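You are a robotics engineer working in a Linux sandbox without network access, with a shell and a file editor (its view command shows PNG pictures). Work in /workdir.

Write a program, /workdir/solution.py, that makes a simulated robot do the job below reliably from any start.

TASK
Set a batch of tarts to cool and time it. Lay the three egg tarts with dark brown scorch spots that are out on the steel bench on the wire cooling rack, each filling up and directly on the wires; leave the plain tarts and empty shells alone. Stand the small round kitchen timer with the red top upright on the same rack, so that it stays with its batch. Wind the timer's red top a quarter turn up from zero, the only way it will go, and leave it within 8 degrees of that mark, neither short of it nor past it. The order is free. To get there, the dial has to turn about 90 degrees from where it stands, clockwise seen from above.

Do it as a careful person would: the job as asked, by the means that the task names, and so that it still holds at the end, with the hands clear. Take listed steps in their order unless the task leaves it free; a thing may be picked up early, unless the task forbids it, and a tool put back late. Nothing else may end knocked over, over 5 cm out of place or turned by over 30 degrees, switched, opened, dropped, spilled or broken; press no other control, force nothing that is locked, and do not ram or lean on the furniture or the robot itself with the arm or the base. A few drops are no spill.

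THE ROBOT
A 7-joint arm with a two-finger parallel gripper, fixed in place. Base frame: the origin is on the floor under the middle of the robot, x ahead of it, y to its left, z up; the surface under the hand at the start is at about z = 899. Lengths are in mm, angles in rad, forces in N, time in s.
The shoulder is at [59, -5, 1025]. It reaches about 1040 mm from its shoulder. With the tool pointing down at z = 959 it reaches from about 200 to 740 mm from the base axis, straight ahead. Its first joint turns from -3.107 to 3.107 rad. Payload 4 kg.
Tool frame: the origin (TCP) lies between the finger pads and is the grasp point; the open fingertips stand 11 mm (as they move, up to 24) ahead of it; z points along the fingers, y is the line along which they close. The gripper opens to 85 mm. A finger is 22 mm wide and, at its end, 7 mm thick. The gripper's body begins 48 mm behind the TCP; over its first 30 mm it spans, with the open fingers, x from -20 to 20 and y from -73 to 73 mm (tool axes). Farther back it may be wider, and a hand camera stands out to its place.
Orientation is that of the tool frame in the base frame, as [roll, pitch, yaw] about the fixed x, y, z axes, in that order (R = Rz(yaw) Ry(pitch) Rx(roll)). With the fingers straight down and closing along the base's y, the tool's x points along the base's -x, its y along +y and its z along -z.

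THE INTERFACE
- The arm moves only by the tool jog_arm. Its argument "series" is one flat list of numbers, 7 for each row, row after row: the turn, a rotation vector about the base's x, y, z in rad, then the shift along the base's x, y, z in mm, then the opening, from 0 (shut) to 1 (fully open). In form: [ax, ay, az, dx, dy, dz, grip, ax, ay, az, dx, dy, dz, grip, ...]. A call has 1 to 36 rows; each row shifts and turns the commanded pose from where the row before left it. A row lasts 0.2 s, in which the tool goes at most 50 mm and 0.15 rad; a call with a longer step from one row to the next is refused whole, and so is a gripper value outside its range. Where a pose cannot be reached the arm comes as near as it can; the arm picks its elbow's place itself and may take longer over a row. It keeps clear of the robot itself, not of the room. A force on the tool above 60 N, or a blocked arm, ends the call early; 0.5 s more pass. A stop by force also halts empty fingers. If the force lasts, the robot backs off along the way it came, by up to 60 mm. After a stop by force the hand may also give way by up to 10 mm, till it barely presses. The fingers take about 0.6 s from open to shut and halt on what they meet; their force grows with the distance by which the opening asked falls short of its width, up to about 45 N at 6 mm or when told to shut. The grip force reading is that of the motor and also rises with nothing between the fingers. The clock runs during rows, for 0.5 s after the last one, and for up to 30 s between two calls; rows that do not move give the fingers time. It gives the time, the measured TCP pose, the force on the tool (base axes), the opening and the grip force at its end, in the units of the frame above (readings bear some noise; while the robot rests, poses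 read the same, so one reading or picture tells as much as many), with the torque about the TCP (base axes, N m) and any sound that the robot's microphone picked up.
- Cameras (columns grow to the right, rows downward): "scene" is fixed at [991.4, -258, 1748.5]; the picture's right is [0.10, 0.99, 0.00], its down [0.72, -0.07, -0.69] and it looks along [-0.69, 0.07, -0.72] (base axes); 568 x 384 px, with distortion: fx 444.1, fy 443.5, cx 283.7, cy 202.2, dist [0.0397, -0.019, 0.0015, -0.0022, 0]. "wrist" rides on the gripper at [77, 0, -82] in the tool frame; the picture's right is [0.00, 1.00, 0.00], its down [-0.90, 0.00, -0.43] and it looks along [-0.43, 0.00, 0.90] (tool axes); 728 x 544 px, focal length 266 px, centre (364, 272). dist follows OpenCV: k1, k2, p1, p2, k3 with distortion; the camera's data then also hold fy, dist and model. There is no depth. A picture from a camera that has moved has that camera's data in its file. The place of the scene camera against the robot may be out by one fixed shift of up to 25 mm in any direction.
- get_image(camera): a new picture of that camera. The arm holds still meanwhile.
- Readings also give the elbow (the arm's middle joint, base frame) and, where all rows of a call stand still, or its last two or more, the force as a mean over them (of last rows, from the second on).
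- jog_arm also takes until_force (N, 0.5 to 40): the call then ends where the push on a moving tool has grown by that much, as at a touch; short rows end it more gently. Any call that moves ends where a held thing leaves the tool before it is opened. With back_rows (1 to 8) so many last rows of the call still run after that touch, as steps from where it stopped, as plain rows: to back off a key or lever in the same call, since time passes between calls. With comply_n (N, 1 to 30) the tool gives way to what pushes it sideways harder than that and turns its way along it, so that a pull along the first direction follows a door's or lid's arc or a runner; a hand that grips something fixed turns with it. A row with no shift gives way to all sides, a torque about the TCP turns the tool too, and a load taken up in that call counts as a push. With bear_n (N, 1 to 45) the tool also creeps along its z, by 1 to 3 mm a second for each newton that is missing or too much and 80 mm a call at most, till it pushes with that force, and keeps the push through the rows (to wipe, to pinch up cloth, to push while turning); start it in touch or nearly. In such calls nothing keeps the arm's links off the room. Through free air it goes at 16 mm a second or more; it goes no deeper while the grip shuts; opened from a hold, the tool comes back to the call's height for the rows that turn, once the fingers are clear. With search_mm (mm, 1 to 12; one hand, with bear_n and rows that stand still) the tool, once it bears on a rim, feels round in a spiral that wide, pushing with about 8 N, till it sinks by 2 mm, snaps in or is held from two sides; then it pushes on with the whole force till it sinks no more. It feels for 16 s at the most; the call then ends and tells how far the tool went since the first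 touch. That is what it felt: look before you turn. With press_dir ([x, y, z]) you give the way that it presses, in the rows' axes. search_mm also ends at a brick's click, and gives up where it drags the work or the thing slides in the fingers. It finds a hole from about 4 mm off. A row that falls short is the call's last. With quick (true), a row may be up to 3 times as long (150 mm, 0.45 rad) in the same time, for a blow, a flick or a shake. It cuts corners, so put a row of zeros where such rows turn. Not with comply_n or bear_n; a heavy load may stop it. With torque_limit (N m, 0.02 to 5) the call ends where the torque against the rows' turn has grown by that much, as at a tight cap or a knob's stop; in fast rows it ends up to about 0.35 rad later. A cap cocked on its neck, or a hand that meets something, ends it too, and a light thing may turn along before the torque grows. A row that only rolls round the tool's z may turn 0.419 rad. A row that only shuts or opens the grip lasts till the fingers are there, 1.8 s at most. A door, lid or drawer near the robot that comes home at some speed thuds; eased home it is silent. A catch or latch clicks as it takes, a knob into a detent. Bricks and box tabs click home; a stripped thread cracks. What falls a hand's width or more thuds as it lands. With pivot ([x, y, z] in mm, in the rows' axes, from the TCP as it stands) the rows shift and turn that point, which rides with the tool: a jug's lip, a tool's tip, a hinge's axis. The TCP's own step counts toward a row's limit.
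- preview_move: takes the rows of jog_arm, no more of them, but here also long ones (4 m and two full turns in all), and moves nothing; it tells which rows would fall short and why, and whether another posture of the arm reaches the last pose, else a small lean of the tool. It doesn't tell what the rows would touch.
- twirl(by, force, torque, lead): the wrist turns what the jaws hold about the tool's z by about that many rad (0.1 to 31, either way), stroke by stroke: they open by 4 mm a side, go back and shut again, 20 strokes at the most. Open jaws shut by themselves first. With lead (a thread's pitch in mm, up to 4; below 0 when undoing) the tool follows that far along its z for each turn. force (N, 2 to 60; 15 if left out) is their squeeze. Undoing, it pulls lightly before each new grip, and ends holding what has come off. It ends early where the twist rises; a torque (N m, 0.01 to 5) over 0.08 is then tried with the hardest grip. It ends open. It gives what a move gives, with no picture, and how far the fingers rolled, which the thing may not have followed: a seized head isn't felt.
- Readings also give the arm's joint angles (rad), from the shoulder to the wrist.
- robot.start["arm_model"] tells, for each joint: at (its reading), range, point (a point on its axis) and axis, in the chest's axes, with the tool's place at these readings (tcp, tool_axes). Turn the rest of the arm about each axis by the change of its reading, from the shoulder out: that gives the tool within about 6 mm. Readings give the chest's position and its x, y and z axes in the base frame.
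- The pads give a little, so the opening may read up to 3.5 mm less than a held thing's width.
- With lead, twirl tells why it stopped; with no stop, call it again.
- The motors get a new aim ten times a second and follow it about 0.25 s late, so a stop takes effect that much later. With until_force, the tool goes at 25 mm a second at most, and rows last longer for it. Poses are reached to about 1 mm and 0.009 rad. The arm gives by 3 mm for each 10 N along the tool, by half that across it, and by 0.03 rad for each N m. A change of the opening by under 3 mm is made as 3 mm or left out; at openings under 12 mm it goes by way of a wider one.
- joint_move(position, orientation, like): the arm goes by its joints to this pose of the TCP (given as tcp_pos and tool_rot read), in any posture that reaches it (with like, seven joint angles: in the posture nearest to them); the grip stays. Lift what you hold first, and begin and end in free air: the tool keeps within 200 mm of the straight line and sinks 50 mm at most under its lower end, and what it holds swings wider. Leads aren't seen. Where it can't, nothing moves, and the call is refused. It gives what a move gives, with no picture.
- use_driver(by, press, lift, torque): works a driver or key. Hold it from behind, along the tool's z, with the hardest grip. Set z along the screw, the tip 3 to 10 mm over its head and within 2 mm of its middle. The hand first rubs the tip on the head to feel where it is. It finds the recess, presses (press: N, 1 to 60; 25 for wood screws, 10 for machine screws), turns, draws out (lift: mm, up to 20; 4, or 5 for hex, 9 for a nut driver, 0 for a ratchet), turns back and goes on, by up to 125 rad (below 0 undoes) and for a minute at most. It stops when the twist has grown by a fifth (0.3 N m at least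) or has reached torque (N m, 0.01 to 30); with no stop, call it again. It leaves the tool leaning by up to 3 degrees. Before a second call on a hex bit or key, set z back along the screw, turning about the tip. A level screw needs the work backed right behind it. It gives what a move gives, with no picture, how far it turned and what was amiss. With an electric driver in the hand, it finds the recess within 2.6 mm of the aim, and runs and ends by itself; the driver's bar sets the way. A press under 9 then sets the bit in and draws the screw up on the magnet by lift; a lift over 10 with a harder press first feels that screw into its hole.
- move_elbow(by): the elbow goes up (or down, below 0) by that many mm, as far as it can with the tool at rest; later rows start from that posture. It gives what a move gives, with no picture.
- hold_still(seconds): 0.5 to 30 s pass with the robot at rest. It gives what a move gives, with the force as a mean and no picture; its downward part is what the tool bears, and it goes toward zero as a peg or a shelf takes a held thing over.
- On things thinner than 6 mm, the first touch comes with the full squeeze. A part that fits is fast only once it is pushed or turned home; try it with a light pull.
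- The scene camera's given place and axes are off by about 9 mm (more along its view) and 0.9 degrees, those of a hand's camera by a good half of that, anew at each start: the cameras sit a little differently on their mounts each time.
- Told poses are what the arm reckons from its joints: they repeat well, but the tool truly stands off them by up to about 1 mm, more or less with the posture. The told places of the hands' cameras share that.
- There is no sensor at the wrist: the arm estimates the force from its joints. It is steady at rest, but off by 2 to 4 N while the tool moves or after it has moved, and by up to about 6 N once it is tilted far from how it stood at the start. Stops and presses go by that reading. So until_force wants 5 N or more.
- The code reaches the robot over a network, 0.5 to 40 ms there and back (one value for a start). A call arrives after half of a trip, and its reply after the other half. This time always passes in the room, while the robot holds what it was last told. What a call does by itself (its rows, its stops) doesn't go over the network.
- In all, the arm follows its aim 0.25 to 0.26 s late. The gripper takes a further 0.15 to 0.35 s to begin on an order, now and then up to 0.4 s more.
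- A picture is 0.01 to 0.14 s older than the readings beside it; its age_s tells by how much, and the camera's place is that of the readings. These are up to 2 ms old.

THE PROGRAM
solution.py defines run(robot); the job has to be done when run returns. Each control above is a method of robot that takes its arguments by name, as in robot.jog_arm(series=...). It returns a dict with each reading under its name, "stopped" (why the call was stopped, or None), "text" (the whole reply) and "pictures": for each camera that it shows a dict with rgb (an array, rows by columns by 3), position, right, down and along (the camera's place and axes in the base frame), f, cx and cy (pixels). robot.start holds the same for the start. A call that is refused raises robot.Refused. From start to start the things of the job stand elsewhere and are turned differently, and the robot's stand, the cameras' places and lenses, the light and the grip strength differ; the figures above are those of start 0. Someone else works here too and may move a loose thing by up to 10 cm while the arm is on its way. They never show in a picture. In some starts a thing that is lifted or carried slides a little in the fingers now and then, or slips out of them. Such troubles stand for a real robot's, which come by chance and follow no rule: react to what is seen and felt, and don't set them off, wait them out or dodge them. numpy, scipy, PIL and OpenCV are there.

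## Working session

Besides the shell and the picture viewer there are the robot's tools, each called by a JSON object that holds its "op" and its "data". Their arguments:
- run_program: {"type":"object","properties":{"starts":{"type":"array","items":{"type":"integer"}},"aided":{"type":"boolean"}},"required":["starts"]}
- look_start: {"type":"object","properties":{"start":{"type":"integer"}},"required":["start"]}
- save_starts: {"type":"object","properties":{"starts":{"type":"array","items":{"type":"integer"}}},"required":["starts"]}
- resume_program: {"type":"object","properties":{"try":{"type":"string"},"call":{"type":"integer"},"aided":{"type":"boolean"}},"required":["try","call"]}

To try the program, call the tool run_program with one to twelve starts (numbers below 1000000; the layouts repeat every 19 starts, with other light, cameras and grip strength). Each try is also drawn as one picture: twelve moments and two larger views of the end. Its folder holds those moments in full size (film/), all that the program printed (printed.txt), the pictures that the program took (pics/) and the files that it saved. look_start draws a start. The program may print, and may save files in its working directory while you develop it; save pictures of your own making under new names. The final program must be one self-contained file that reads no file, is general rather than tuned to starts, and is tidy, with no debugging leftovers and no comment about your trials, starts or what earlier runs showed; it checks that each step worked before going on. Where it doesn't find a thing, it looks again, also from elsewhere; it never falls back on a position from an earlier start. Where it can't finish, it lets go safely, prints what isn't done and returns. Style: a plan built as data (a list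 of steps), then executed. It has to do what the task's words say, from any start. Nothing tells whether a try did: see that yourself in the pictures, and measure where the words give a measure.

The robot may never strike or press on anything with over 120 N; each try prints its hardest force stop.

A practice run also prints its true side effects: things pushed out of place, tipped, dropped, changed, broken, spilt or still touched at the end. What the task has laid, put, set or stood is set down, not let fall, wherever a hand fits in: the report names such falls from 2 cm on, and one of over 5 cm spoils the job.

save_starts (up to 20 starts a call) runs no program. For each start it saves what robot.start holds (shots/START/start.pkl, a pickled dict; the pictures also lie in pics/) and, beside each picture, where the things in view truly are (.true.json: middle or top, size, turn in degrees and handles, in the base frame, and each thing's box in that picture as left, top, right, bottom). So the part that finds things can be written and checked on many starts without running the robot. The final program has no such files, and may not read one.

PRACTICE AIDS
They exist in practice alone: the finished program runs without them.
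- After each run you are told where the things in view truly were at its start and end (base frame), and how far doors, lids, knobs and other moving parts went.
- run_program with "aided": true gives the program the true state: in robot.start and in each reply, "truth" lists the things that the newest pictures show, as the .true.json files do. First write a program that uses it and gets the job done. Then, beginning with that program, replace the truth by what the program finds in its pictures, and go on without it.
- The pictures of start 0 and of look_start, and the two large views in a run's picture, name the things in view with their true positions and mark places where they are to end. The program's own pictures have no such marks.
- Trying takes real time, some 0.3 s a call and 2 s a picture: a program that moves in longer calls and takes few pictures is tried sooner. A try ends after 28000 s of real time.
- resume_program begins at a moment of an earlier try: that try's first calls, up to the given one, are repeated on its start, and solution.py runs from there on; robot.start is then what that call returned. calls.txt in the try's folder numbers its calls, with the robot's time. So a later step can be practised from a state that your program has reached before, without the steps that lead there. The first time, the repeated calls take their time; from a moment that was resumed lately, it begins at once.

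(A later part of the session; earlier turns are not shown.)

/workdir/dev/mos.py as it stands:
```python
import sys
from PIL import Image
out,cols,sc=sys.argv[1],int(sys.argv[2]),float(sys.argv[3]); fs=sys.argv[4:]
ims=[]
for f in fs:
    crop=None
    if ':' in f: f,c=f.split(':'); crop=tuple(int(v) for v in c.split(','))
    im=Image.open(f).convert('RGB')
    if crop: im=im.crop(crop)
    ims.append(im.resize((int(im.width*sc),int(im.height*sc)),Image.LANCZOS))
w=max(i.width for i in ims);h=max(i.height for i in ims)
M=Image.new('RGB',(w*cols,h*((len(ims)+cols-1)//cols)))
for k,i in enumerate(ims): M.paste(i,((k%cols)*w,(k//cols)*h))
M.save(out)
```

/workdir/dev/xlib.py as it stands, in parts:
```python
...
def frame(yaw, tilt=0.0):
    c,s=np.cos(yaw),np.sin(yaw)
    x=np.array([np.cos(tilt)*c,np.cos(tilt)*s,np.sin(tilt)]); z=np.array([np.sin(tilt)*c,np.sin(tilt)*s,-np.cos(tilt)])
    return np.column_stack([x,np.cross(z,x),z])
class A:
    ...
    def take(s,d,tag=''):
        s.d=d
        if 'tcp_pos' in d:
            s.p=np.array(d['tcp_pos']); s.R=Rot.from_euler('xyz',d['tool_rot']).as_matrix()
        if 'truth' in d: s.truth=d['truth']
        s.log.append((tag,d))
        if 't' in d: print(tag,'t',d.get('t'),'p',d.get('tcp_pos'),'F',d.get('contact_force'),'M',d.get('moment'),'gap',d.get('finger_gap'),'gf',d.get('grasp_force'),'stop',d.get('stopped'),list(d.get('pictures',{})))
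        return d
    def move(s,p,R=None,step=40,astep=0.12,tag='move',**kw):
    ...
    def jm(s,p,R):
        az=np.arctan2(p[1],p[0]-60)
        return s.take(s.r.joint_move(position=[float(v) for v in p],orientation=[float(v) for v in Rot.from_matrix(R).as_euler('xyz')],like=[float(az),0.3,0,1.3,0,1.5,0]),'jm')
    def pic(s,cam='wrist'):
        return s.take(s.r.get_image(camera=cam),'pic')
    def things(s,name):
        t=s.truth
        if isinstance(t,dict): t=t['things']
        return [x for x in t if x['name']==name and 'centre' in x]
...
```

```bash
cd /workdir; R=$(ls -d runs/*start7|tail -1); cut -c1-200 $R/printed.txt | head -75; ls $R/pics/*.png | xargs -n1 basename | tr '\n' ' '
```

```text
start t 0.0 p [410.5, -208.0, 1145.6] F [0.0, 0.0, 0.0] M [0.0, 0.0, 0.0] gap 85.2 gf 0.1 stop None ['scene', 'wrist']
jm t 8.0 p [476.0, -59.7, 1155.8] F [-1.5, -0.7, 0.6] M [0.04, -0.06, -0.1] gap 85.2 gf 0.1 stop None []
move t 10.0 p [714.4, -93.6, 1072.8] F [-1.3, -1.8, 0.6] M [0.09, -0.03, 0.27] gap 85.2 gf 0.1 stop None []
move t 11.2 p [798.0, -106.5, 990.0] F [-1.1, -1.9, -0.4] M [0.03, -0.08, 0.17] gap 85.2 gf 0.1 stop None []
move t 15.0 p [853.3, -113.9, 931.2] F [-1.4, -1.7, 1.0] M [-0.02, 0.07, 0.13] gap 85.2 gf 0.1 stop None []
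grip 55.0 t 17.1 p [852.5, -115.3, 931.7] F [-2.4, -2.7, 1.8] M [-0.08, 0.21, 0.02] gap 62.1 gf 19.3 stop None []
move t 18.4 p [851.5, -113.1, 948.8] F [-2.3, -1.0, -11.3] M [-0.08, 0.21, 0.07] gap 62.1 gf 19.4 stop None []
   DIAL 0.0 [([853.0, -113.0, 930.0], -172.0, 2)]
move t 21.2 p [606.5, -78.1, 963.7] F [0.1, -1.2, -1.4] M [-0.05, 0.11, 0.18] gap 62.1 gf 19.6 stop None []
move t 24.5 p [414.6, -399.0, 964.2] F [0.3, -1.1, -0.6] M [0.25, 0.2, -0.03] gap 62.1 gf 19.7 stop None []
t: 24.5
tcp_pos: [414.6, -399.0, 964.2]
tool_rot: [3.14, -0.785, -0.843]
contact_force: [0.3, -1.1, -0.6]
moment: [0.25, 0.2, -0.03]
finger_gap: 62.1
grasp_force: 19.7
joint angles: [-0.826, 0.284, 0.026, 2.182, 0.091, -0.11, -0.089]
elbow: [135.9, -90.9, 1429.0]
joints allow a turn about the tool's z of: [4.538, -4.538]
chest position: [0.2, 0.0, 1024.8]
chest axes: [[1.0, 0.0, 0.0], [0.0, 1.0, 0.0], [0.0, 0.0, 1.0]]
move t 26.5 p [414.9, -399.1, 950.8] F [-0.8, -1.4, 0.5] M [0.23, 0.21, 0.25] gap 62.1 gf 19.8 stop stopped in row 7: the force on the tool changed by as much as was asked; the commanded pose now lies
   DIAL 0.1 [([416.0, -401.0, 931.0], 148.0, 1), ([372.0, -365.0, 905.0], -129.0, 0)]
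grip 85.0 t 28.6 p [413.7, -400.4, 950.6] F [-0.1, -1.8, 1.5] M [0.31, 0.25, 0.15] gap 85.2 gf 0.0 stop None []
move t 30.3 p [412.9, -400.5, 1019.4] F [-0.6, -2.1, 1.7] M [0.26, 0.2, 0.14] gap 85.2 gf 0.1 stop None []
   DIAL 0.1 [([416.0, -401.0, 931.0], 149.0, 0), ([372.0, -365.0, 905.0], -129.0, 0)]
move t 36.0 p [363.0, -389.2, 1000.0] F [-0.5, -1.4, -0.4] M [0.17, 0.04, 0.22] gap 85.2 gf 0.0 stop None []
[-0.436, 0.475, 0.826, 1.539, -0.496, 1.22, -2.005]
move t 38.8 p [388.2, -449.1, 999.2] F [-1.3, 0.7, -1.1] M [-0.19, -0.05, -0.12] gap 85.2 gf 0.1 stop None []
[-0.794, 0.707, 0.482, 1.042, -0.422, 1.557, -0.876]
move t 41.6 p [451.9, -441.7, 999.6] F [-1.4, -0.8, 0.0] M [-0.11, -0.14, 0.0] gap 85.2 gf 0.0 stop None []
[-0.77, 0.876, 0.257, 0.665, -0.183, 1.766, 0.08]
move t 44.5 p [465.9, -379.4, 998.6] F [-1.3, -1.7, -0.2] M [0.17, -0.08, -0.01] gap 85.2 gf 0.1 stop None []
[-0.661, 0.679, 0.038, 1.042, 0.112, 1.489, 1.087]
move t 47.3 p [411.0, -346.5, 998.8] F [-0.1, -1.4, 0.1] M [0.11, 0.06, 0.08] gap 85.2 gf 0.0 stop None []
[-0.899, 0.414, -0.269, 1.517, 0.239, 1.127, 2.239]
move t 50.9 p [415.7, -400.3, 1012.8] F [-0.7, 1.7, -0.8] M [-0.19, 0.0, -0.02] gap 85.2 gf 0.1 stop None []
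move t 52.5 p [416.1, -400.3, 971.7] F [-0.7, -0.4, 1.9] M [-0.17, 0.01, 0.08] gap 85.2 gf 0.0 stop None []
grip 50.0 t 53.8 p [415.8, -400.6, 972.7] F [-0.4, 0.1, 1.6] M [-0.07, 0.06, 0.11] gap 61.2 gf 25.0 stop None []
   DIAL 0.0 [([416.0, -401.0, 931.0], 148.0, 0), ([372.0, -365.0, 905.0], -129.0, 0)]
bear t 55.2 p [416.1, -400.8, 972.5] F [-3.0, 2.0, 13.6] M [-0.23, 0.04, 0.07] gap 61.2 gf 25.0 stop None []
   DIAL 0.0 [([416.0, -401.0, 931.0], 148.0, 0), ([372.0, -365.0, 905.0], -129.0, 0)]
wind t 57.0 p [417.3, -402.0, 971.9] F [-1.2, -1.6, 15.0] M [0.2, -0.07, -0.02] gap 61.2 gf 24.8 stop None []
[3.136, -0.012, -0.579]
   DIAL 26.4 [([417.0, -402.0, 931.0], 145.0, 0), ([372.0, -365.0, 905.0], -129.0, 0)]
wind t 58.7 p [417.3, -402.1, 971.5] F [-1.0, 0.0, 15.4] M [-0.08, 0.12, 0.12] gap 61.2 gf 25.1 stop None []
[-3.142, -0.016, -1.099]
   DIAL 55.5 [([417.0, -402.0, 931.0], 145.0, 0), ([372.0, -365.0, 905.0], -129.0, 0)]
wind t 60.5 p [417.4, -402.1, 971.6] F [-1.2, -0.4, 13.7] M [0.05, -0.34, 0.07] gap 61.2 gf 24.9 stop None []
[-3.138, -0.014, -1.625]
   DIAL 85.2 [([417.0, -402.0, 931.0], 144.0, 0), ([372.0, -365.0, 905.0], -129.0, 0)]
grip 85.0 t 62.3 p [417.3, -402.2, 971.7] F [-1.4, -0.9, 0.3] M [0.05, -0.15, 0.03] gap 85.2 gf 0.0 stop None []
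   DIAL 84.9 [([417.0, -402.0, 931.0], 144.0, 0), ([372.0, -365.0, 905.0], -129.0, 0)]
move t 63.3 p [414.5, -399.6, 1003.9] F [-0.3, -0.4, -1.2] M [0.0, 0.07, 0.0] gap 85.2 gf 0.1 stop None []
   DIAL 84.8 [([417.0, -402.0, 931.0], 144.0, 0), ([372.0, -365.0, 905.0], -129.0, 0)]
move t 66.8 p [362.9, -389.1, 999.4] F [0.0, -0.5, 0.2] M [0.01, 0.13, -0.04] gap 85.2 gf 0.0 stop None []
   DIAL 84.4 [([417.0, -402.0, 931.0], 144.0, 0), ([372.0, -365.0, 905.0], -129.0, 0)]
move t 69.6 p [387.9, -448.6, 1000.0] F [-0.6, 0.6, -0.6] M [-0.19, 0.06, 0.01] gap 85.2 gf 0.1 stop None []
   DIAL 84.1 [([417.0, -402.0, 931.0], 144.0, 0), ([372.0, -365.0, 905.0], -129.0, 0)]
move t 72.4 p [452.6, -441.7, 998.5] F [-1.3, 0.2, -0.4] M [-0.14, 0.01, 0.0] gap 85.2 gf 0.2 stop None []
   DIAL 83.9 [([417.0, -402.0, 931.0], 144.0, 0), ([372.0, -365.0, 905.0], -129.0, 0)]
move t 75.2 p [467.2, -378.9, 998.5] F [-1.0, -1.3, 0.3] M [0.09, 0.02, -0.01] gap 85.2 gf 0.1 stop None []
   DIAL 83.6 [([417.0, -402.0, 931.0], 144.0, 0), ([372.0, -365.0, 905.0], -129.0, 0)]
move t 77.9 p [410.6, -345.8, 998.7] F [0.4, 0.0, 0.1] M [0.02, 0.14, 0.06] gap 85.2 gf 0.0 stop None []
   DIAL 83.3 [([417.0, -402.0, 931.0], 144.0, 0), ([372.0, -365.0, 905.0], -129.0, 0)]
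move t 81.7 p [524.3, -86.8, 1016.4] F [-1.4, -1.4, -0.3] M [0.11, -0.05, 0.04] gap 85.2 gf 0.1 stop None []
move t 84.3 p [524.0, -86.2, 921.3] F [-0.9, 0.5, 1.1] M [-0.02, -0.06, 0.07] gap 85.2 gf 0.0 stop None []
grip 72.0 t 85.7 p [524.1, -86.3, 921.5] F [-1.2, 0.6, 1.0] M [-0.03, -0.09, 0.08] gap 72.3 gf 0.0 stop None []
0.0
grip 68.5 t 88.6 p [524.1, -86.2, 921.8] F [-1.1, 0.5, 1.9] M [-0.02, -0.08, 0.05] gap 68.7 gf 1.2 stop None []
0.7
grip 65.0 t 91.5 p [524.1, -86.2, 922.2] F [-1.4, 0.6, 2.8] M [-0.06, -0.09, 0.05] gap 66.0 gf 2.0 stop None []
1.4
grip 61.5 t 95.0 p [523.8, -86.1, 921.5] F [-0.7, -0.1, 0.5] M [0.0, 0.01, 0.03] gap 63.3 gf 3.8 stop stopped in row 2: the held thing left the tool; the commanded pose is now the measured one []
000_scene.png 000_wrist.png 003_wrist.png 005_wrist.png 007_wrist.png 008_scene.png 010_wrist.png 011_scene.png 014_wrist.png 020_wrist.png 023_wrist.png 026_wrist.png 028_wrist.png 031_wrist.png 033_wrist.png 036_wrist.png 038_wrist.png 042_wrist.png 044_wrist.png 046_wrist.png 049_wrist.png 051_wrist.png 053_wrist.png 055_wrist.png 058_wrist.png 060_wrist.png 063_wrist.png 065_wrist.png 068_wrist.png 070_wrist.png 073_wrist.png 086_wrist.png 
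```

```bash
cd /workdir; P=runs/003_start7/pics; python3 dev/mos.py dev/m.png 2 1 $P/005_wrist.png $P/007_wrist.png $P/011_scene.png $P/014_wrist.png; python3 dev/mos.py dev/m2.png 5 2 $(for k in 026 028 031 033 036 060 063 065 068 070; do echo $P/${k}_wrist.png:290,270,450,450; done)
```

```text
(no output)
```

View /workdir/dev/m.png

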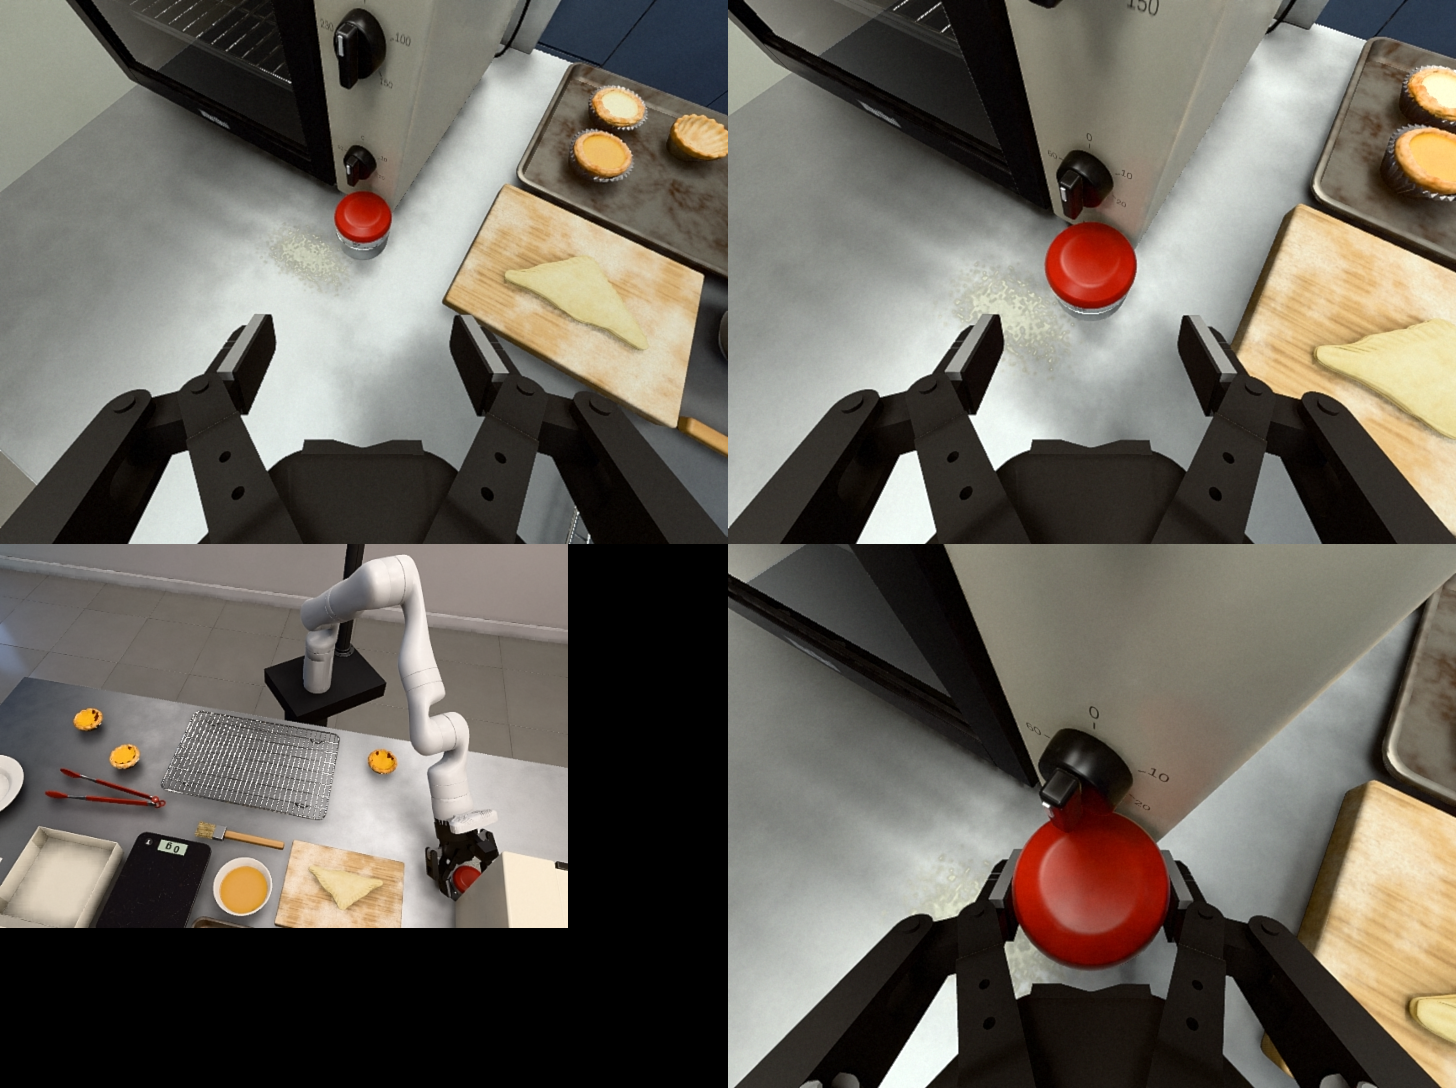

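View /workdir/dev/m2.png

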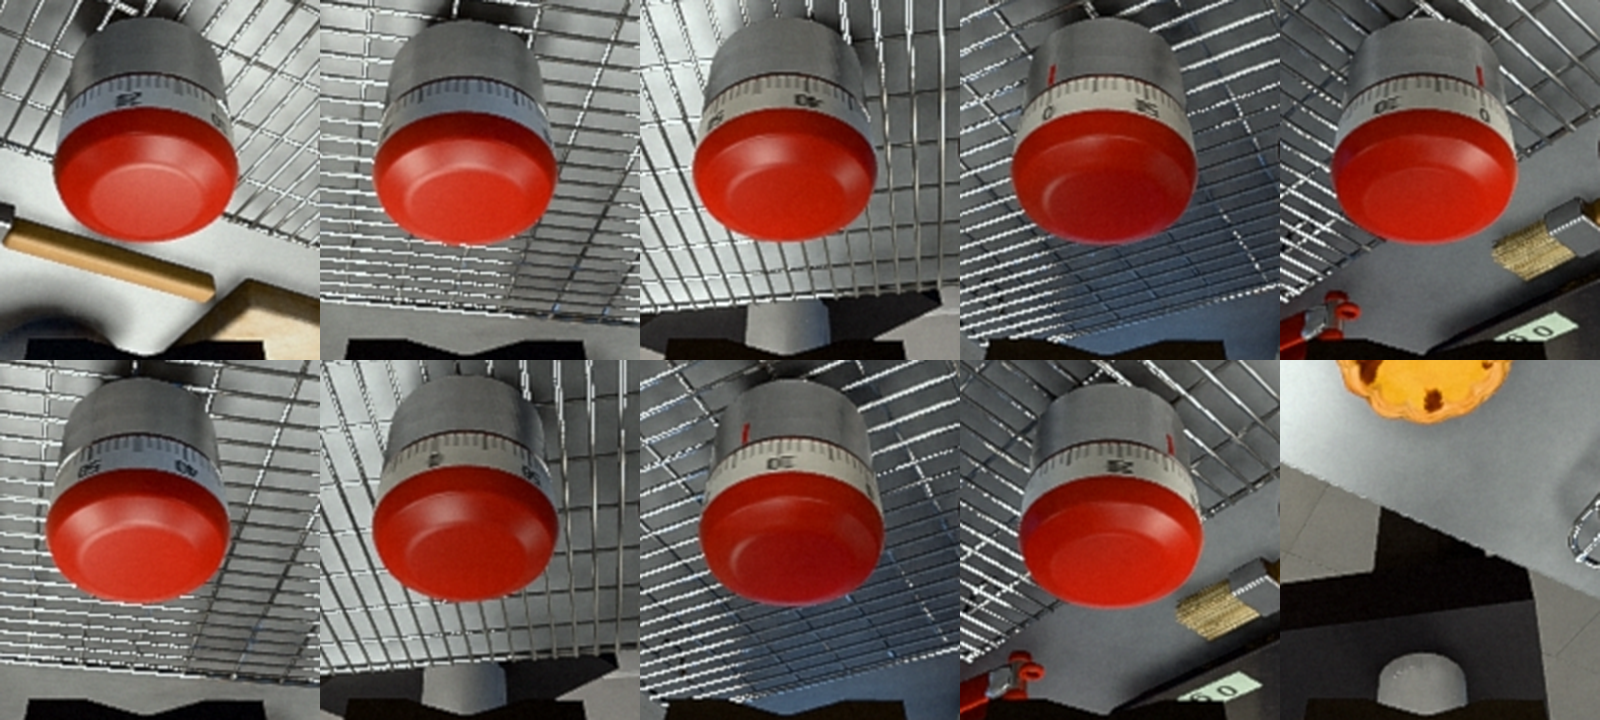

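```bash
cd /workdir; sed -i "s/^        if 't' in d: print(tag,'t'/        if d.get('stopped'): print(tag,'t'/" dev/xlib.py; cat dev/xlib.py - > solution.py <<'E'
def run(robot):
    a=A(robot); out=[]
    truth0=robot.start['truth']
    def shot(tag):
        d=a.pic(); out.append(dict(tag=tag,p=a.p,R=a.R,pic=d['pictures']['wrist'],truth=d['truth']))
    T=np.array(a.things('kitchen timer')[0]['centre']); z0=a.things('kitchen timer')[0]['foot_top_z'][0]
    tarts=[np.array(t['centre']) for t in a.things('portuguese egg tart')]
    K=a.things('cooling rack')[0]; C=np.array(K['centre']); y=np.radians(K['yaw']); u=np.array([np.cos(y),np.sin(y),0]); v=np.array([-u[1],u[0],0])
    if v@C<0: v=-v
    a.move([a.p[0],a.p[1],1200])
    azs=np.radians([55,25,-5,-35,-65,-95])
    for k,az in enumerate(azs):
        p=[60+430*np.cos(az),430*np.sin(az),1200]
        if k==0: a.jm(p,frame(az+np.pi/2,0.2))
        else: a.move(p,frame(az+np.pi/2,0.2))
        shot('survey')
    n=np.arctan2(v[1],v[0])
    for P,kind in [(tarts[0],'tart'),(tarts[1],'tart'),(C,'rack'),(tarts[2],'tart'),(T,'timer')]:
        if kind=='rack':
            a.move(C-25*v+[0,0,260],frame(n)); shot('rack'); continue
        az=np.arctan2(P[1],P[0]-60); r=np.hypot(P[1],P[0]-60)
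        tilt=np.radians(np.clip((r-450)/250,0,1)*45); R=frame(az,tilt)
        G=np.array([P[0],P[1],z0+(25 if kind=='tart' else 36)])
        a.move(G-R[:,2]*170,R); shot('look_'+kind)
        a.move(G-R[:,2]*70,R); shot('pre_'+kind)
        a.move(G-R[:,2]*170,R)
    pickle.dump(dict(truth0=truth0,shots=out),open('data.pkl','wb'))
E
```

```text
(no output)
```

{"op": "run_program", "data": {"starts": [20,21,22,24,25,27], "aided": true}}

```text
start 20: the program ran to its end; ended at 42 s after 35 calls; force stops 0; side effects: none; picture: runs/004_start20/film.png
truly, at the start (base frame, mm): portuguese egg tart middle [412.0, -519.0, 911.0], turned 147.0 degrees; cooling rack top [454.0, 79.0, 914.0], turned 104.0 degrees; portuguese egg tart middle [400.0, -314.0, 911.0], turned -21.0 degrees; portuguese egg tart middle [409.0, 458.0, 911.0], turned 147.0 degrees; kitchen timer middle [582.0, 523.0, 913.0], turned 2.0 degrees; dial middle [582.0, 523.0, 944.0], turned to 0.0 degrees (shut 0.0, open 355.0); cooling rack middle [454.0, 79.0, 905.0], turned 104.0 degrees; pastry brush middle [663.0, 18.0, 903.0], turned -89.0 degrees
truly, at the end (base frame, mm): portuguese egg tart middle [412.0, -519.0, 911.0], turned 147.0 degrees; cooling rack top [454.0, 79.0, 914.0], turned 104.0 degrees; portuguese egg tart middle [400.0, -314.0, 911.0], turned -21.0 degrees; portuguese egg tart middle [409.0, 458.0, 911.0], turned 147.0 degrees; kitchen timer middle [582.0, 523.0, 913.0], turned 2.0 degrees; dial middle [582.0, 523.0, 944.0], turned to 0.0 degrees (shut 0.0, open 355.0); mini oven temperature dial middle [688.0, 443.0, 1088.0], turned to 0.0 degrees (shut 0.0, open 270.0); mini oven timer dial middle [688.0, 443.0, 989.0], turned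 to 0.0 degrees (shut 0.0, open 270.0); mini oven door middle [699.0, 663.0, 1039.0], turned to -0.0 degrees (shut 0.0, open 88.0); fork-crimped curry puff middle [734.0, 259.0, 928.0], turned -89.0 degrees; floured pastry board middle [734.0, 257.0, 907.0], turned -89.0 degrees; cooling rack middle [454.0, 79.0, 905.0], turned 104.0 degrees
truly, parts that move: dial turns from 0 (shut) to 355 (open) degrees: 0 at the start, 0 to 0 on the way, 0 at the end; mini oven temperature dial turns from 0 (shut) to 270 (open) degrees: 0 at the start, 0 to 0 on the way, 0 at the end; mini oven timer dial turns from 0 (shut) to 270 (open) degrees: 0 at the start, 0 to 0 on the way, 0 at the end; kitchen scale tare button slides from 0 (shut) to 2 (open) mm: -0 at the start, -0 to -0 on the way, -0 at the end; stationery drawer slides from 0 (shut) to 350 (open) mm: 0 at the start, 0 to 0 on the way, 0 at the end; mini oven door turns from 0 (shut) to 88 (open) degrees: -0 at the start, -0 to -0 on the way, -0 at the end

start 21: the program crashed; ended at 0 s after 0 calls; force stops 0; side effects: none; picture: runs/004_start21/film.png
truly, at the start (base frame, mm): portuguese egg tart middle [32.0, -584.0, 921.0], turned 81.0 degrees; cooling rack top [316.0, -412.0, 924.0], turned -133.0 degrees; portuguese egg tart middle [1.0, -720.0, 921.0], turned -128.0 degrees; portuguese egg tart middle [595.0, -294.0, 921.0], turned 112.0 degrees; kitchen timer middle [756.0, -91.0, 923.0], turned 6.0 degrees; dial middle [756.0, -91.0, 953.0], turned to 0.0 degrees (shut 0.0, open 355.0)
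truly, at the end (base frame, mm): portuguese egg tart middle [32.0, -584.0, 921.0], turned 81.0 degrees; cooling rack top [316.0, -412.0, 924.0], turned -133.0 degrees; portuguese egg tart middle [1.0, -720.0, 921.0], turned -128.0 degrees; portuguese egg tart middle [595.0, -294.0, 921.0], turned 112.0 degrees; kitchen timer middle [756.0, -91.0, 923.0], turned 6.0 degrees; dial middle [756.0, -91.0, 953.0], turned to 0.0 degrees (shut 0.0, open 355.0)
truly, parts that move: dial turns from 0 (shut) to 355 (open) degrees: 0 at the start, 0 to 0 on the way, 0 at the end
Traceback (most recent call last):
  File "solution.py", line 48, in run
    K=a.things('cooling rack')[0]; C=np.array(K['centre']); y=np.radians(K['yaw']); u=np.array([np.cos(y),np.sin(y),0]); v=np.array([-u[1],u[0],0])
      ~~~~~~~~~~~~~~~~~~~~~~~~^^^
IndexError: list index out of range

start 22: the program ran to its end; ended at 45 s after 35 calls; force stops 0; side effects: none; picture: runs/004_start22/film.png
truly, at the start (base frame, mm): portuguese egg tart middle [111.0, -629.0, 906.0], turned 94.0 degrees; cooling rack top [376.0, -283.0, 909.0], turned 29.0 degrees; portuguese egg tart middle [42.0, -536.0, 906.0], turned 164.0 degrees; portuguese egg tart middle [698.0, -10.0, 906.0], turned 169.0 degrees; kitchen timer middle [658.0, -117.0, 908.0], turned -29.0 degrees; dial middle [658.0, -117.0, 939.0], turned to 0.0 degrees (shut 0.0, open 355.0); cooling rack middle [376.0, -283.0, 900.0], turned 29.0 degrees; pastry brush middle [566.0, -463.0, 898.0], turned -134.0 degrees
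truly, at the end (base frame, mm): portuguese egg tart middle [111.0, -629.0, 906.0], turned 94.0 degrees; cooling rack top [376.0, -283.0, 909.0], turned 29.0 degrees; portuguese egg tart middle [42.0, -536.0, 906.0], turned 164.0 degrees; portuguese egg tart middle [698.0, -10.0, 906.0], turned 169.0 degrees; kitchen timer middle [658.0, -117.0, 908.0], turned -29.0 degrees; dial middle [658.0, -117.0, 939.0], turned to 0.0 degrees (shut 0.0, open 355.0); mini oven temperature dial middle [883.0, -135.0, 1083.0], turned to 0.0 degrees (shut 0.0, open 270.0); cooling rack middle [376.0, -283.0, 900.0], turned 29.0 degrees; mini oven timer dial middle [883.0, -135.0, 985.0], turned to 0.0 degrees (shut 0.0, open 270.0); fork-crimped curry puff middle [787.0, -345.0, 924.0], turned -134.0 degrees; floured pastry board middle [786.0, -345.0, 902.0], turned -134.0 degrees; pastry brush middle [566.0, -463.0, 898.0], turned -134.0 degrees
truly, parts that move: dial turns from 0 (shut) to 355 (open) degrees: 0 at the start, 0 to 0 on the way, 0 at the end; mini oven temperature dial turns from 0 (shut) to 270 (open) degrees: 0 at the start, 0 to 0 on the way, 0 at the end; kitchen scale tare button slides from 0 (shut) to 2 (open) mm: -0 at the start, -0 to -0 on the way, -0 at the end; stationery drawer slides from 0 (shut) to 350 (open) mm: 0 at the start, 0 to 0 on the way, 0 at the end; mini oven timer dial turns from 0 (shut) to 270 (open) degrees: 0 at the start, 0 to 0 on the way, 0 at the end; mini oven door turns from 0 (shut) to 88 (open) degrees: -0 at the start, -0 to -0 on the way, -0 at the end

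start 24: the program ran to its end; ended at 42 s after 35 calls; force stops 0; side effects: none; picture: runs/004_start24/film.png
truly, at the start (base frame, mm): portuguese egg tart middle [420.0, -319.0, 911.0], turned -13.0 degrees; cooling rack top [427.0, 28.0, 914.0], turned -108.0 degrees; portuguese egg tart middle [305.0, -410.0, 911.0], turned -73.0 degrees; portuguese egg tart middle [522.0, 412.0, 911.0], turned -146.0 degrees; kitchen timer middle [413.0, 412.0, 913.0], turned 99.0 degrees; dial middle [413.0, 412.0, 944.0], turned to 0.0 degrees (shut 0.0, open 355.0); cooling rack middle [427.0, 28.0, 905.0], turned -108.0 degrees
truly, at the end (base frame, mm): portuguese egg tart middle [420.0, -319.0, 911.0], turned -13.0 degrees; cooling rack top [427.0, 28.0, 914.0], turned -108.0 degrees; portuguese egg tart middle [305.0, -410.0, 911.0], turned -73.0 degrees; portuguese egg tart middle [522.0, 412.0, 911.0], turned -146.0 degrees; kitchen timer middle [413.0, 412.0, 913.0], turned 99.0 degrees; dial middle [413.0, 412.0, 944.0], turned to 0.0 degrees (shut 0.0, open 355.0); cooling rack middle [427.0, 28.0, 905.0], turned -108.0 degrees
truly, parts that move: dial turns from 0 (shut) to 355 (open) degrees: 0 at the start, 0 to 0 on the way, 0 at the end; mini oven timer dial turns from 0 (shut) to 270 (open) degrees: 0 at the start, 0 to 0 on the way, 0 at the end; kitchen scale tare button slides from 0 (shut) to 2 (open) mm: -0 at the start, -0 to -0 on the way, -0 at the end; stationery drawer slides from 0 (shut) to 350 (open) mm: 0 at the start, 0 to 0 on the way, 0 at the end; mini oven door turns from 0 (shut) to 88 (open) degrees: -0 at the start, -0 to -0 on the way, -0 at the end

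start 25: the program ran to its end; ended at 45 s after 35 calls; force stops 0; side effects: none; picture: runs/004_start25/film.png
truly, at the start (base frame, mm): portuguese egg tart middle [12.0, -656.0, 919.0], turned -165.0 degrees; cooling rack top [268.0, -338.0, 922.0], turned -137.0 degrees; portuguese egg tart middle [163.0, -799.0, 919.0], turned 130.0 degrees; portuguese egg tart middle [562.0, 1.0, 919.0], turned 13.0 degrees; kitchen timer middle [573.0, -149.0, 921.0], turned -32.0 degrees; dial middle [573.0, -149.0, 951.0], turned to 0.0 degrees (shut 0.0, open 355.0); cooling rack middle [268.0, -338.0, 913.0], turned -137.0 degrees; tongs middle [160.0, -685.0, 919.0], turned -137.0 degrees
truly, at the end (base frame, mm): portuguese egg tart middle [12.0, -656.0, 919.0], turned -165.0 degrees; cooling rack top [268.0, -338.0, 922.0], turned -137.0 degrees; portuguese egg tart middle [163.0, -799.0, 919.0], turned 130.0 degrees; portuguese egg tart middle [562.0, 1.0, 919.0], turned 13.0 degrees; kitchen timer middle [573.0, -149.0, 921.0], turned -32.0 degrees; dial middle [573.0, -149.0, 951.0], turned to 0.0 degrees (shut 0.0, open 355.0); mini oven temperature dial middle [804.0, -211.0, 1096.0], turned to 0.0 degrees (shut 0.0, open 270.0); fork-crimped curry puff middle [650.0, -364.0, 936.0], turned -137.0 degrees; floured pastry board middle [649.0, -365.0, 915.0], turned -137.0 degrees; cooling rack middle [268.0, -338.0, 913.0], turned -137.0 degrees; pastry brush middle [424.0, -472.0, 911.0], turned -137.0 degrees; egg wash bowl middle [534.0, -527.0, 927.0], turned -137.0 degrees
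truly, parts that move: dial turns from 0 (shut) to 355 (open) degrees: 0 at the start, 0 to 0 on the way, 0 at the end; mini oven temperature dial turns from 0 (shut) to 270 (open) degrees: 0 at the start, 0 to 0 on the way, 0 at the end; mini oven timer dial turns from 0 (shut) to 270 (open) degrees: 0 at the start, 0 to 0 on the way, 0 at the end; kitchen scale tare button slides from 0 (shut) to 2 (open) mm: -0 at the start, -0 to -0 on the way, -0 at the end; four-tart box lid turns from 0 (shut) to 115 (open) degrees: 98 at the start, 98 to 98 on the way, 98 at the end

start 27: the program ran to its end; ended at 44 s after 35 calls; force stops 0; side effects: none; picture: runs/004_start27/film.png
truly, at the start (base frame, mm): portuguese egg tart middle [152.0, -617.0, 914.0], turned -143.0 degrees; cooling rack top [342.0, -268.0, 917.0], turned -135.0 degrees; portuguese egg tart middle [20.0, -667.0, 914.0], turned -67.0 degrees; portuguese egg tart middle [651.0, -188.0, 914.0], turned 72.0 degrees; kitchen timer middle [544.0, 6.0, 916.0], turned 95.0 degrees; dial middle [544.0, 6.0, 946.0], turned to 0.0 degrees (shut 0.0, open 355.0); tongs middle [212.0, -686.0, 914.0], turned -136.0 degrees; cooling rack middle [342.0, -268.0, 908.0], turned -135.0 degrees; stationery drawer middle [215.0, -528.0, 756.0], slid to 0.0 (shut 0.0, open 350.0); kitchen scale tare button middle [380.0, -643.0, 918.0], slid to -0.0 (shut 0.0, open 2.0); pastry brush middle [475.0, -471.0, 906.0], turned -136.0 degrees
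truly, at the end (base frame, mm): portuguese egg tart middle [152.0, -617.0, 914.0], turned -143.0 degrees; cooling rack top [342.0, -268.0, 917.0], turned -135.0 degrees; portuguese egg tart middle [20.0, -667.0, 914.0], turned -67.0 degrees; portuguese egg tart middle [651.0, -188.0, 914.0], turned 72.0 degrees; kitchen timer middle [544.0, 6.0, 916.0], turned 95.0 degrees; dial middle [544.0, 6.0, 946.0], turned to 0.0 degrees (shut 0.0, open 355.0); cooling rack middle [342.0, -268.0, 908.0], turned -135.0 degrees; mini oven temperature dial middle [848.0, -202.0, 1091.0], turned to 0.0 degrees (shut 0.0, open 270.0); mini oven timer dial middle [848.0, -202.0, 992.0], turned to 0.0 degrees (shut 0.0, open 270.0); fork-crimped curry puff middle [700.0, -361.0, 931.0], turned -136.0 degrees
truly, parts that move: dial turns from 0 (shut) to 355 (open) degrees: 0 at the start, 0 to 0 on the way, 0 at the end; stationery drawer slides from 0 (shut) to 350 (open) mm: 0 at the start, 0 to 0 on the way, 0 at the end; kitchen scale tare button slides from 0 (shut) to 2 (open) mm: -0 at the start, -0 to -0 on the way, -0 at the end; mini oven temperature dial turns from 0 (shut) to 270 (open) degrees: 0 at the start, 0 to 0 on the way, 0 at the end; mini oven timer dial turns from 0 (shut) to 270 (open) degrees: 0 at the start, 0 to 0 on the way, 0 at the end; mini oven door turns from 0 (shut) to 88 (open) degrees: -0 at the start, -0 to -0 on the way, -0 at the end
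```

```bash
cd /workdir; python3 dev/mos.py dev/m.png 3 0.7 $(ls runs/004_start25/pics/*wrist.png | sed -n '2,7p;10,12p')
```

```text
(no output)
```

View /workdir/dev/m.png

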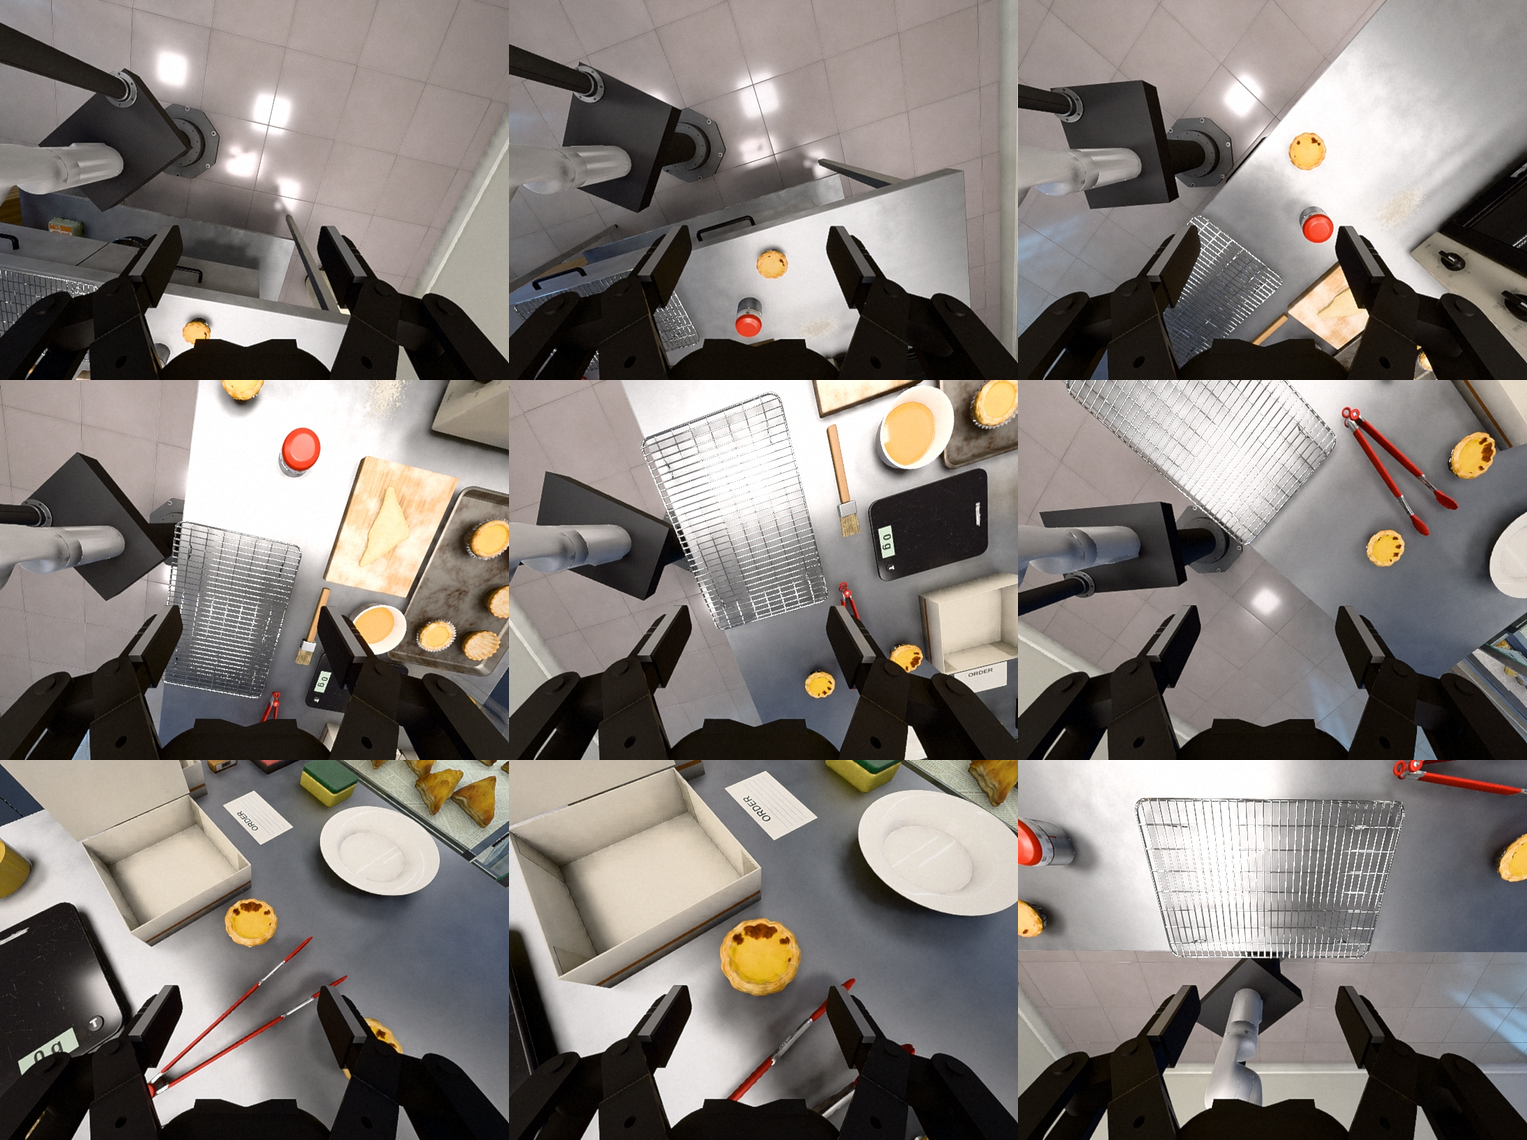

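```bash
cd /workdir; cat > dev/data.py <<'E'
import pickle,glob,numpy as np
def load(pat='runs/*/data.pkl'):
    return {f.split('/')[1]:pickle.load(open(f,'rb')) for f in sorted(glob.glob(pat))}
def things(t,name):
    return [x for x in t if x['name']==name and 'centre' in x]
def told(s):
    pic=s['pic']; Rc=np.column_stack([pic['right'],pic['down'],pic['along']])
    return s['R'].T@(pic['position']-s['p']), s['R'].T@Rc
E
cat > dev/t1.py <<'E'
from data import *
import cv2
np.set_printoptions(precision=3,suppress=True)
D=load(); tiles=[]
for k,d in D.items():
    P=np.array([told(s)[0] for s in d['shots']]); Rs=np.array([told(s)[1] for s in d['shots']])
    print(k,P.mean(0),P.std(0),Rs.mean(0)[:,2],Rs.std(0).max(),d['shots'][0]['pic']['f'])
    t=P.mean(0);R=Rs.mean(0)
    ims=np.array([s['pic']['rgb'] for s in d['shots']]).astype(np.float32)
    m=ims.mean(0); m=(np.sqrt(m/255)*255).astype(np.uint8)
    sc=3; x0,y0=180,295
    m=cv2.resize(m[y0:y0+150,x0:x0+370],None,fx=sc,fy=sc,interpolation=cv2.INTER_CUBIC)
    def pr(X):
        c=(np.array(X)-t)@R; return (np.array([364+265.6*c[0]/c[2],272+265.6*c[1]/c[2]])-[x0,y0]+0.5)*sc-0.5
    for s in (1,-1):
        for a,b in [((11,42.6,11),(11,49.6,11)),((11,42.6,11),(-11,42.6,11)),((-11,42.6,11),(-11,42.6,-26.5)),((11,42.6,11),(11,42.6,-26.5)),((11,49.6,11),(11,49.6,-26.5))]:
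            A=pr(np.array(a)*[1,s,1]);B=pr(np.array(b)*[1,s,1]); cv2.line(m,tuple(A.round().astype(int)),tuple(B.round().astype(int)),(0,255,0),1)
    tiles.append(m)
cv2.imwrite('dev/m.png',np.vstack(tiles[:3])[...,::-1])
E
PYTHONPATH=dev python3 dev/t1.py
```

```text
Traceback (most recent call last):
  File "/workdir/dev/t1.py", line 2, in <module>
    import cv2
ModuleNotFoundError: No module named 'cv2'
```

View /workdir/dev/m.png

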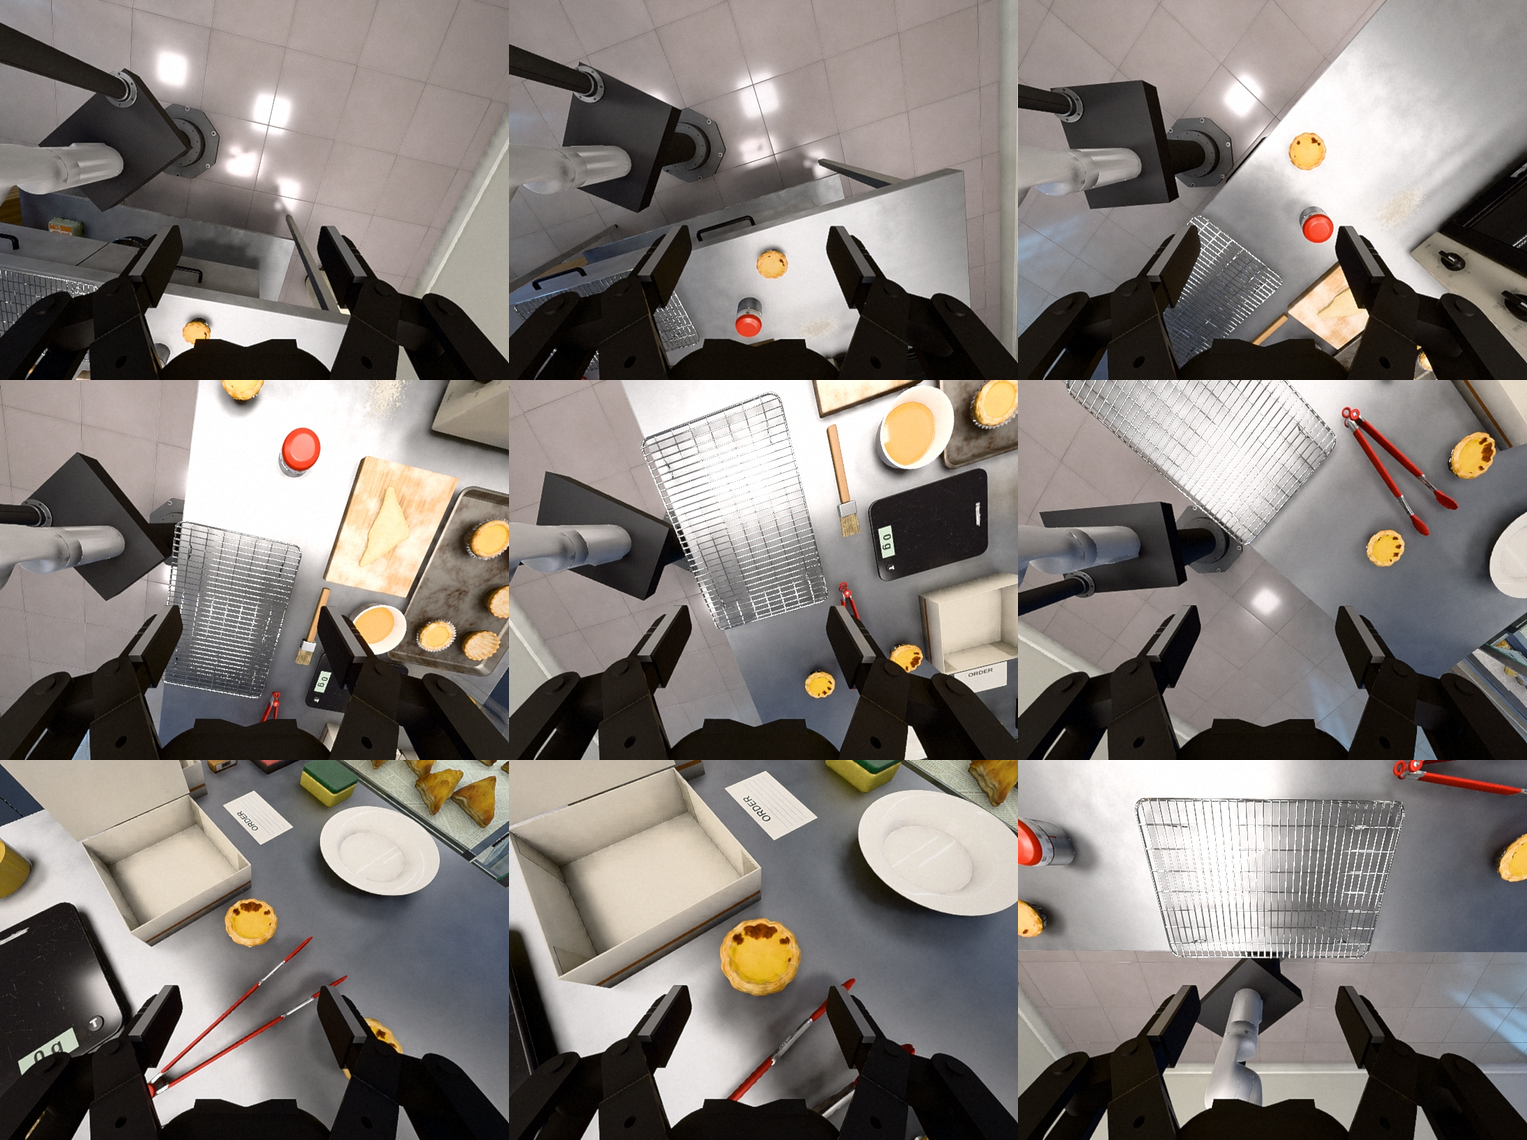

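```bash
cd /workdir; python3 dev/t1.py
```

```text
004_start20 [ 74.939   1.635 -77.233] [0.145 0.169 0.171] [-0.431  0.     0.902] 0.0012871326652102396 265.6
004_start22 [ 77.311   1.74  -81.943] [0.144 0.2   0.147] [-0.431 -0.     0.902] 0.0013514498716811743 265.6
004_start24 [ 77.269   1.718 -82.077] [0.153 0.198 0.179] [-0.429 -0.001  0.903] 0.0017594041736511187 265.6
004_start25 [ 77.249   1.701 -82.032] [0.178 0.254 0.113] [-0.431 -0.002  0.903] 0.002278916986441959 265.6
004_start27 [ 77.276   1.671 -82.084] [0.153 0.107 0.126] [-0.43  -0.     0.903] 0.0011067446103609957 265.6
```

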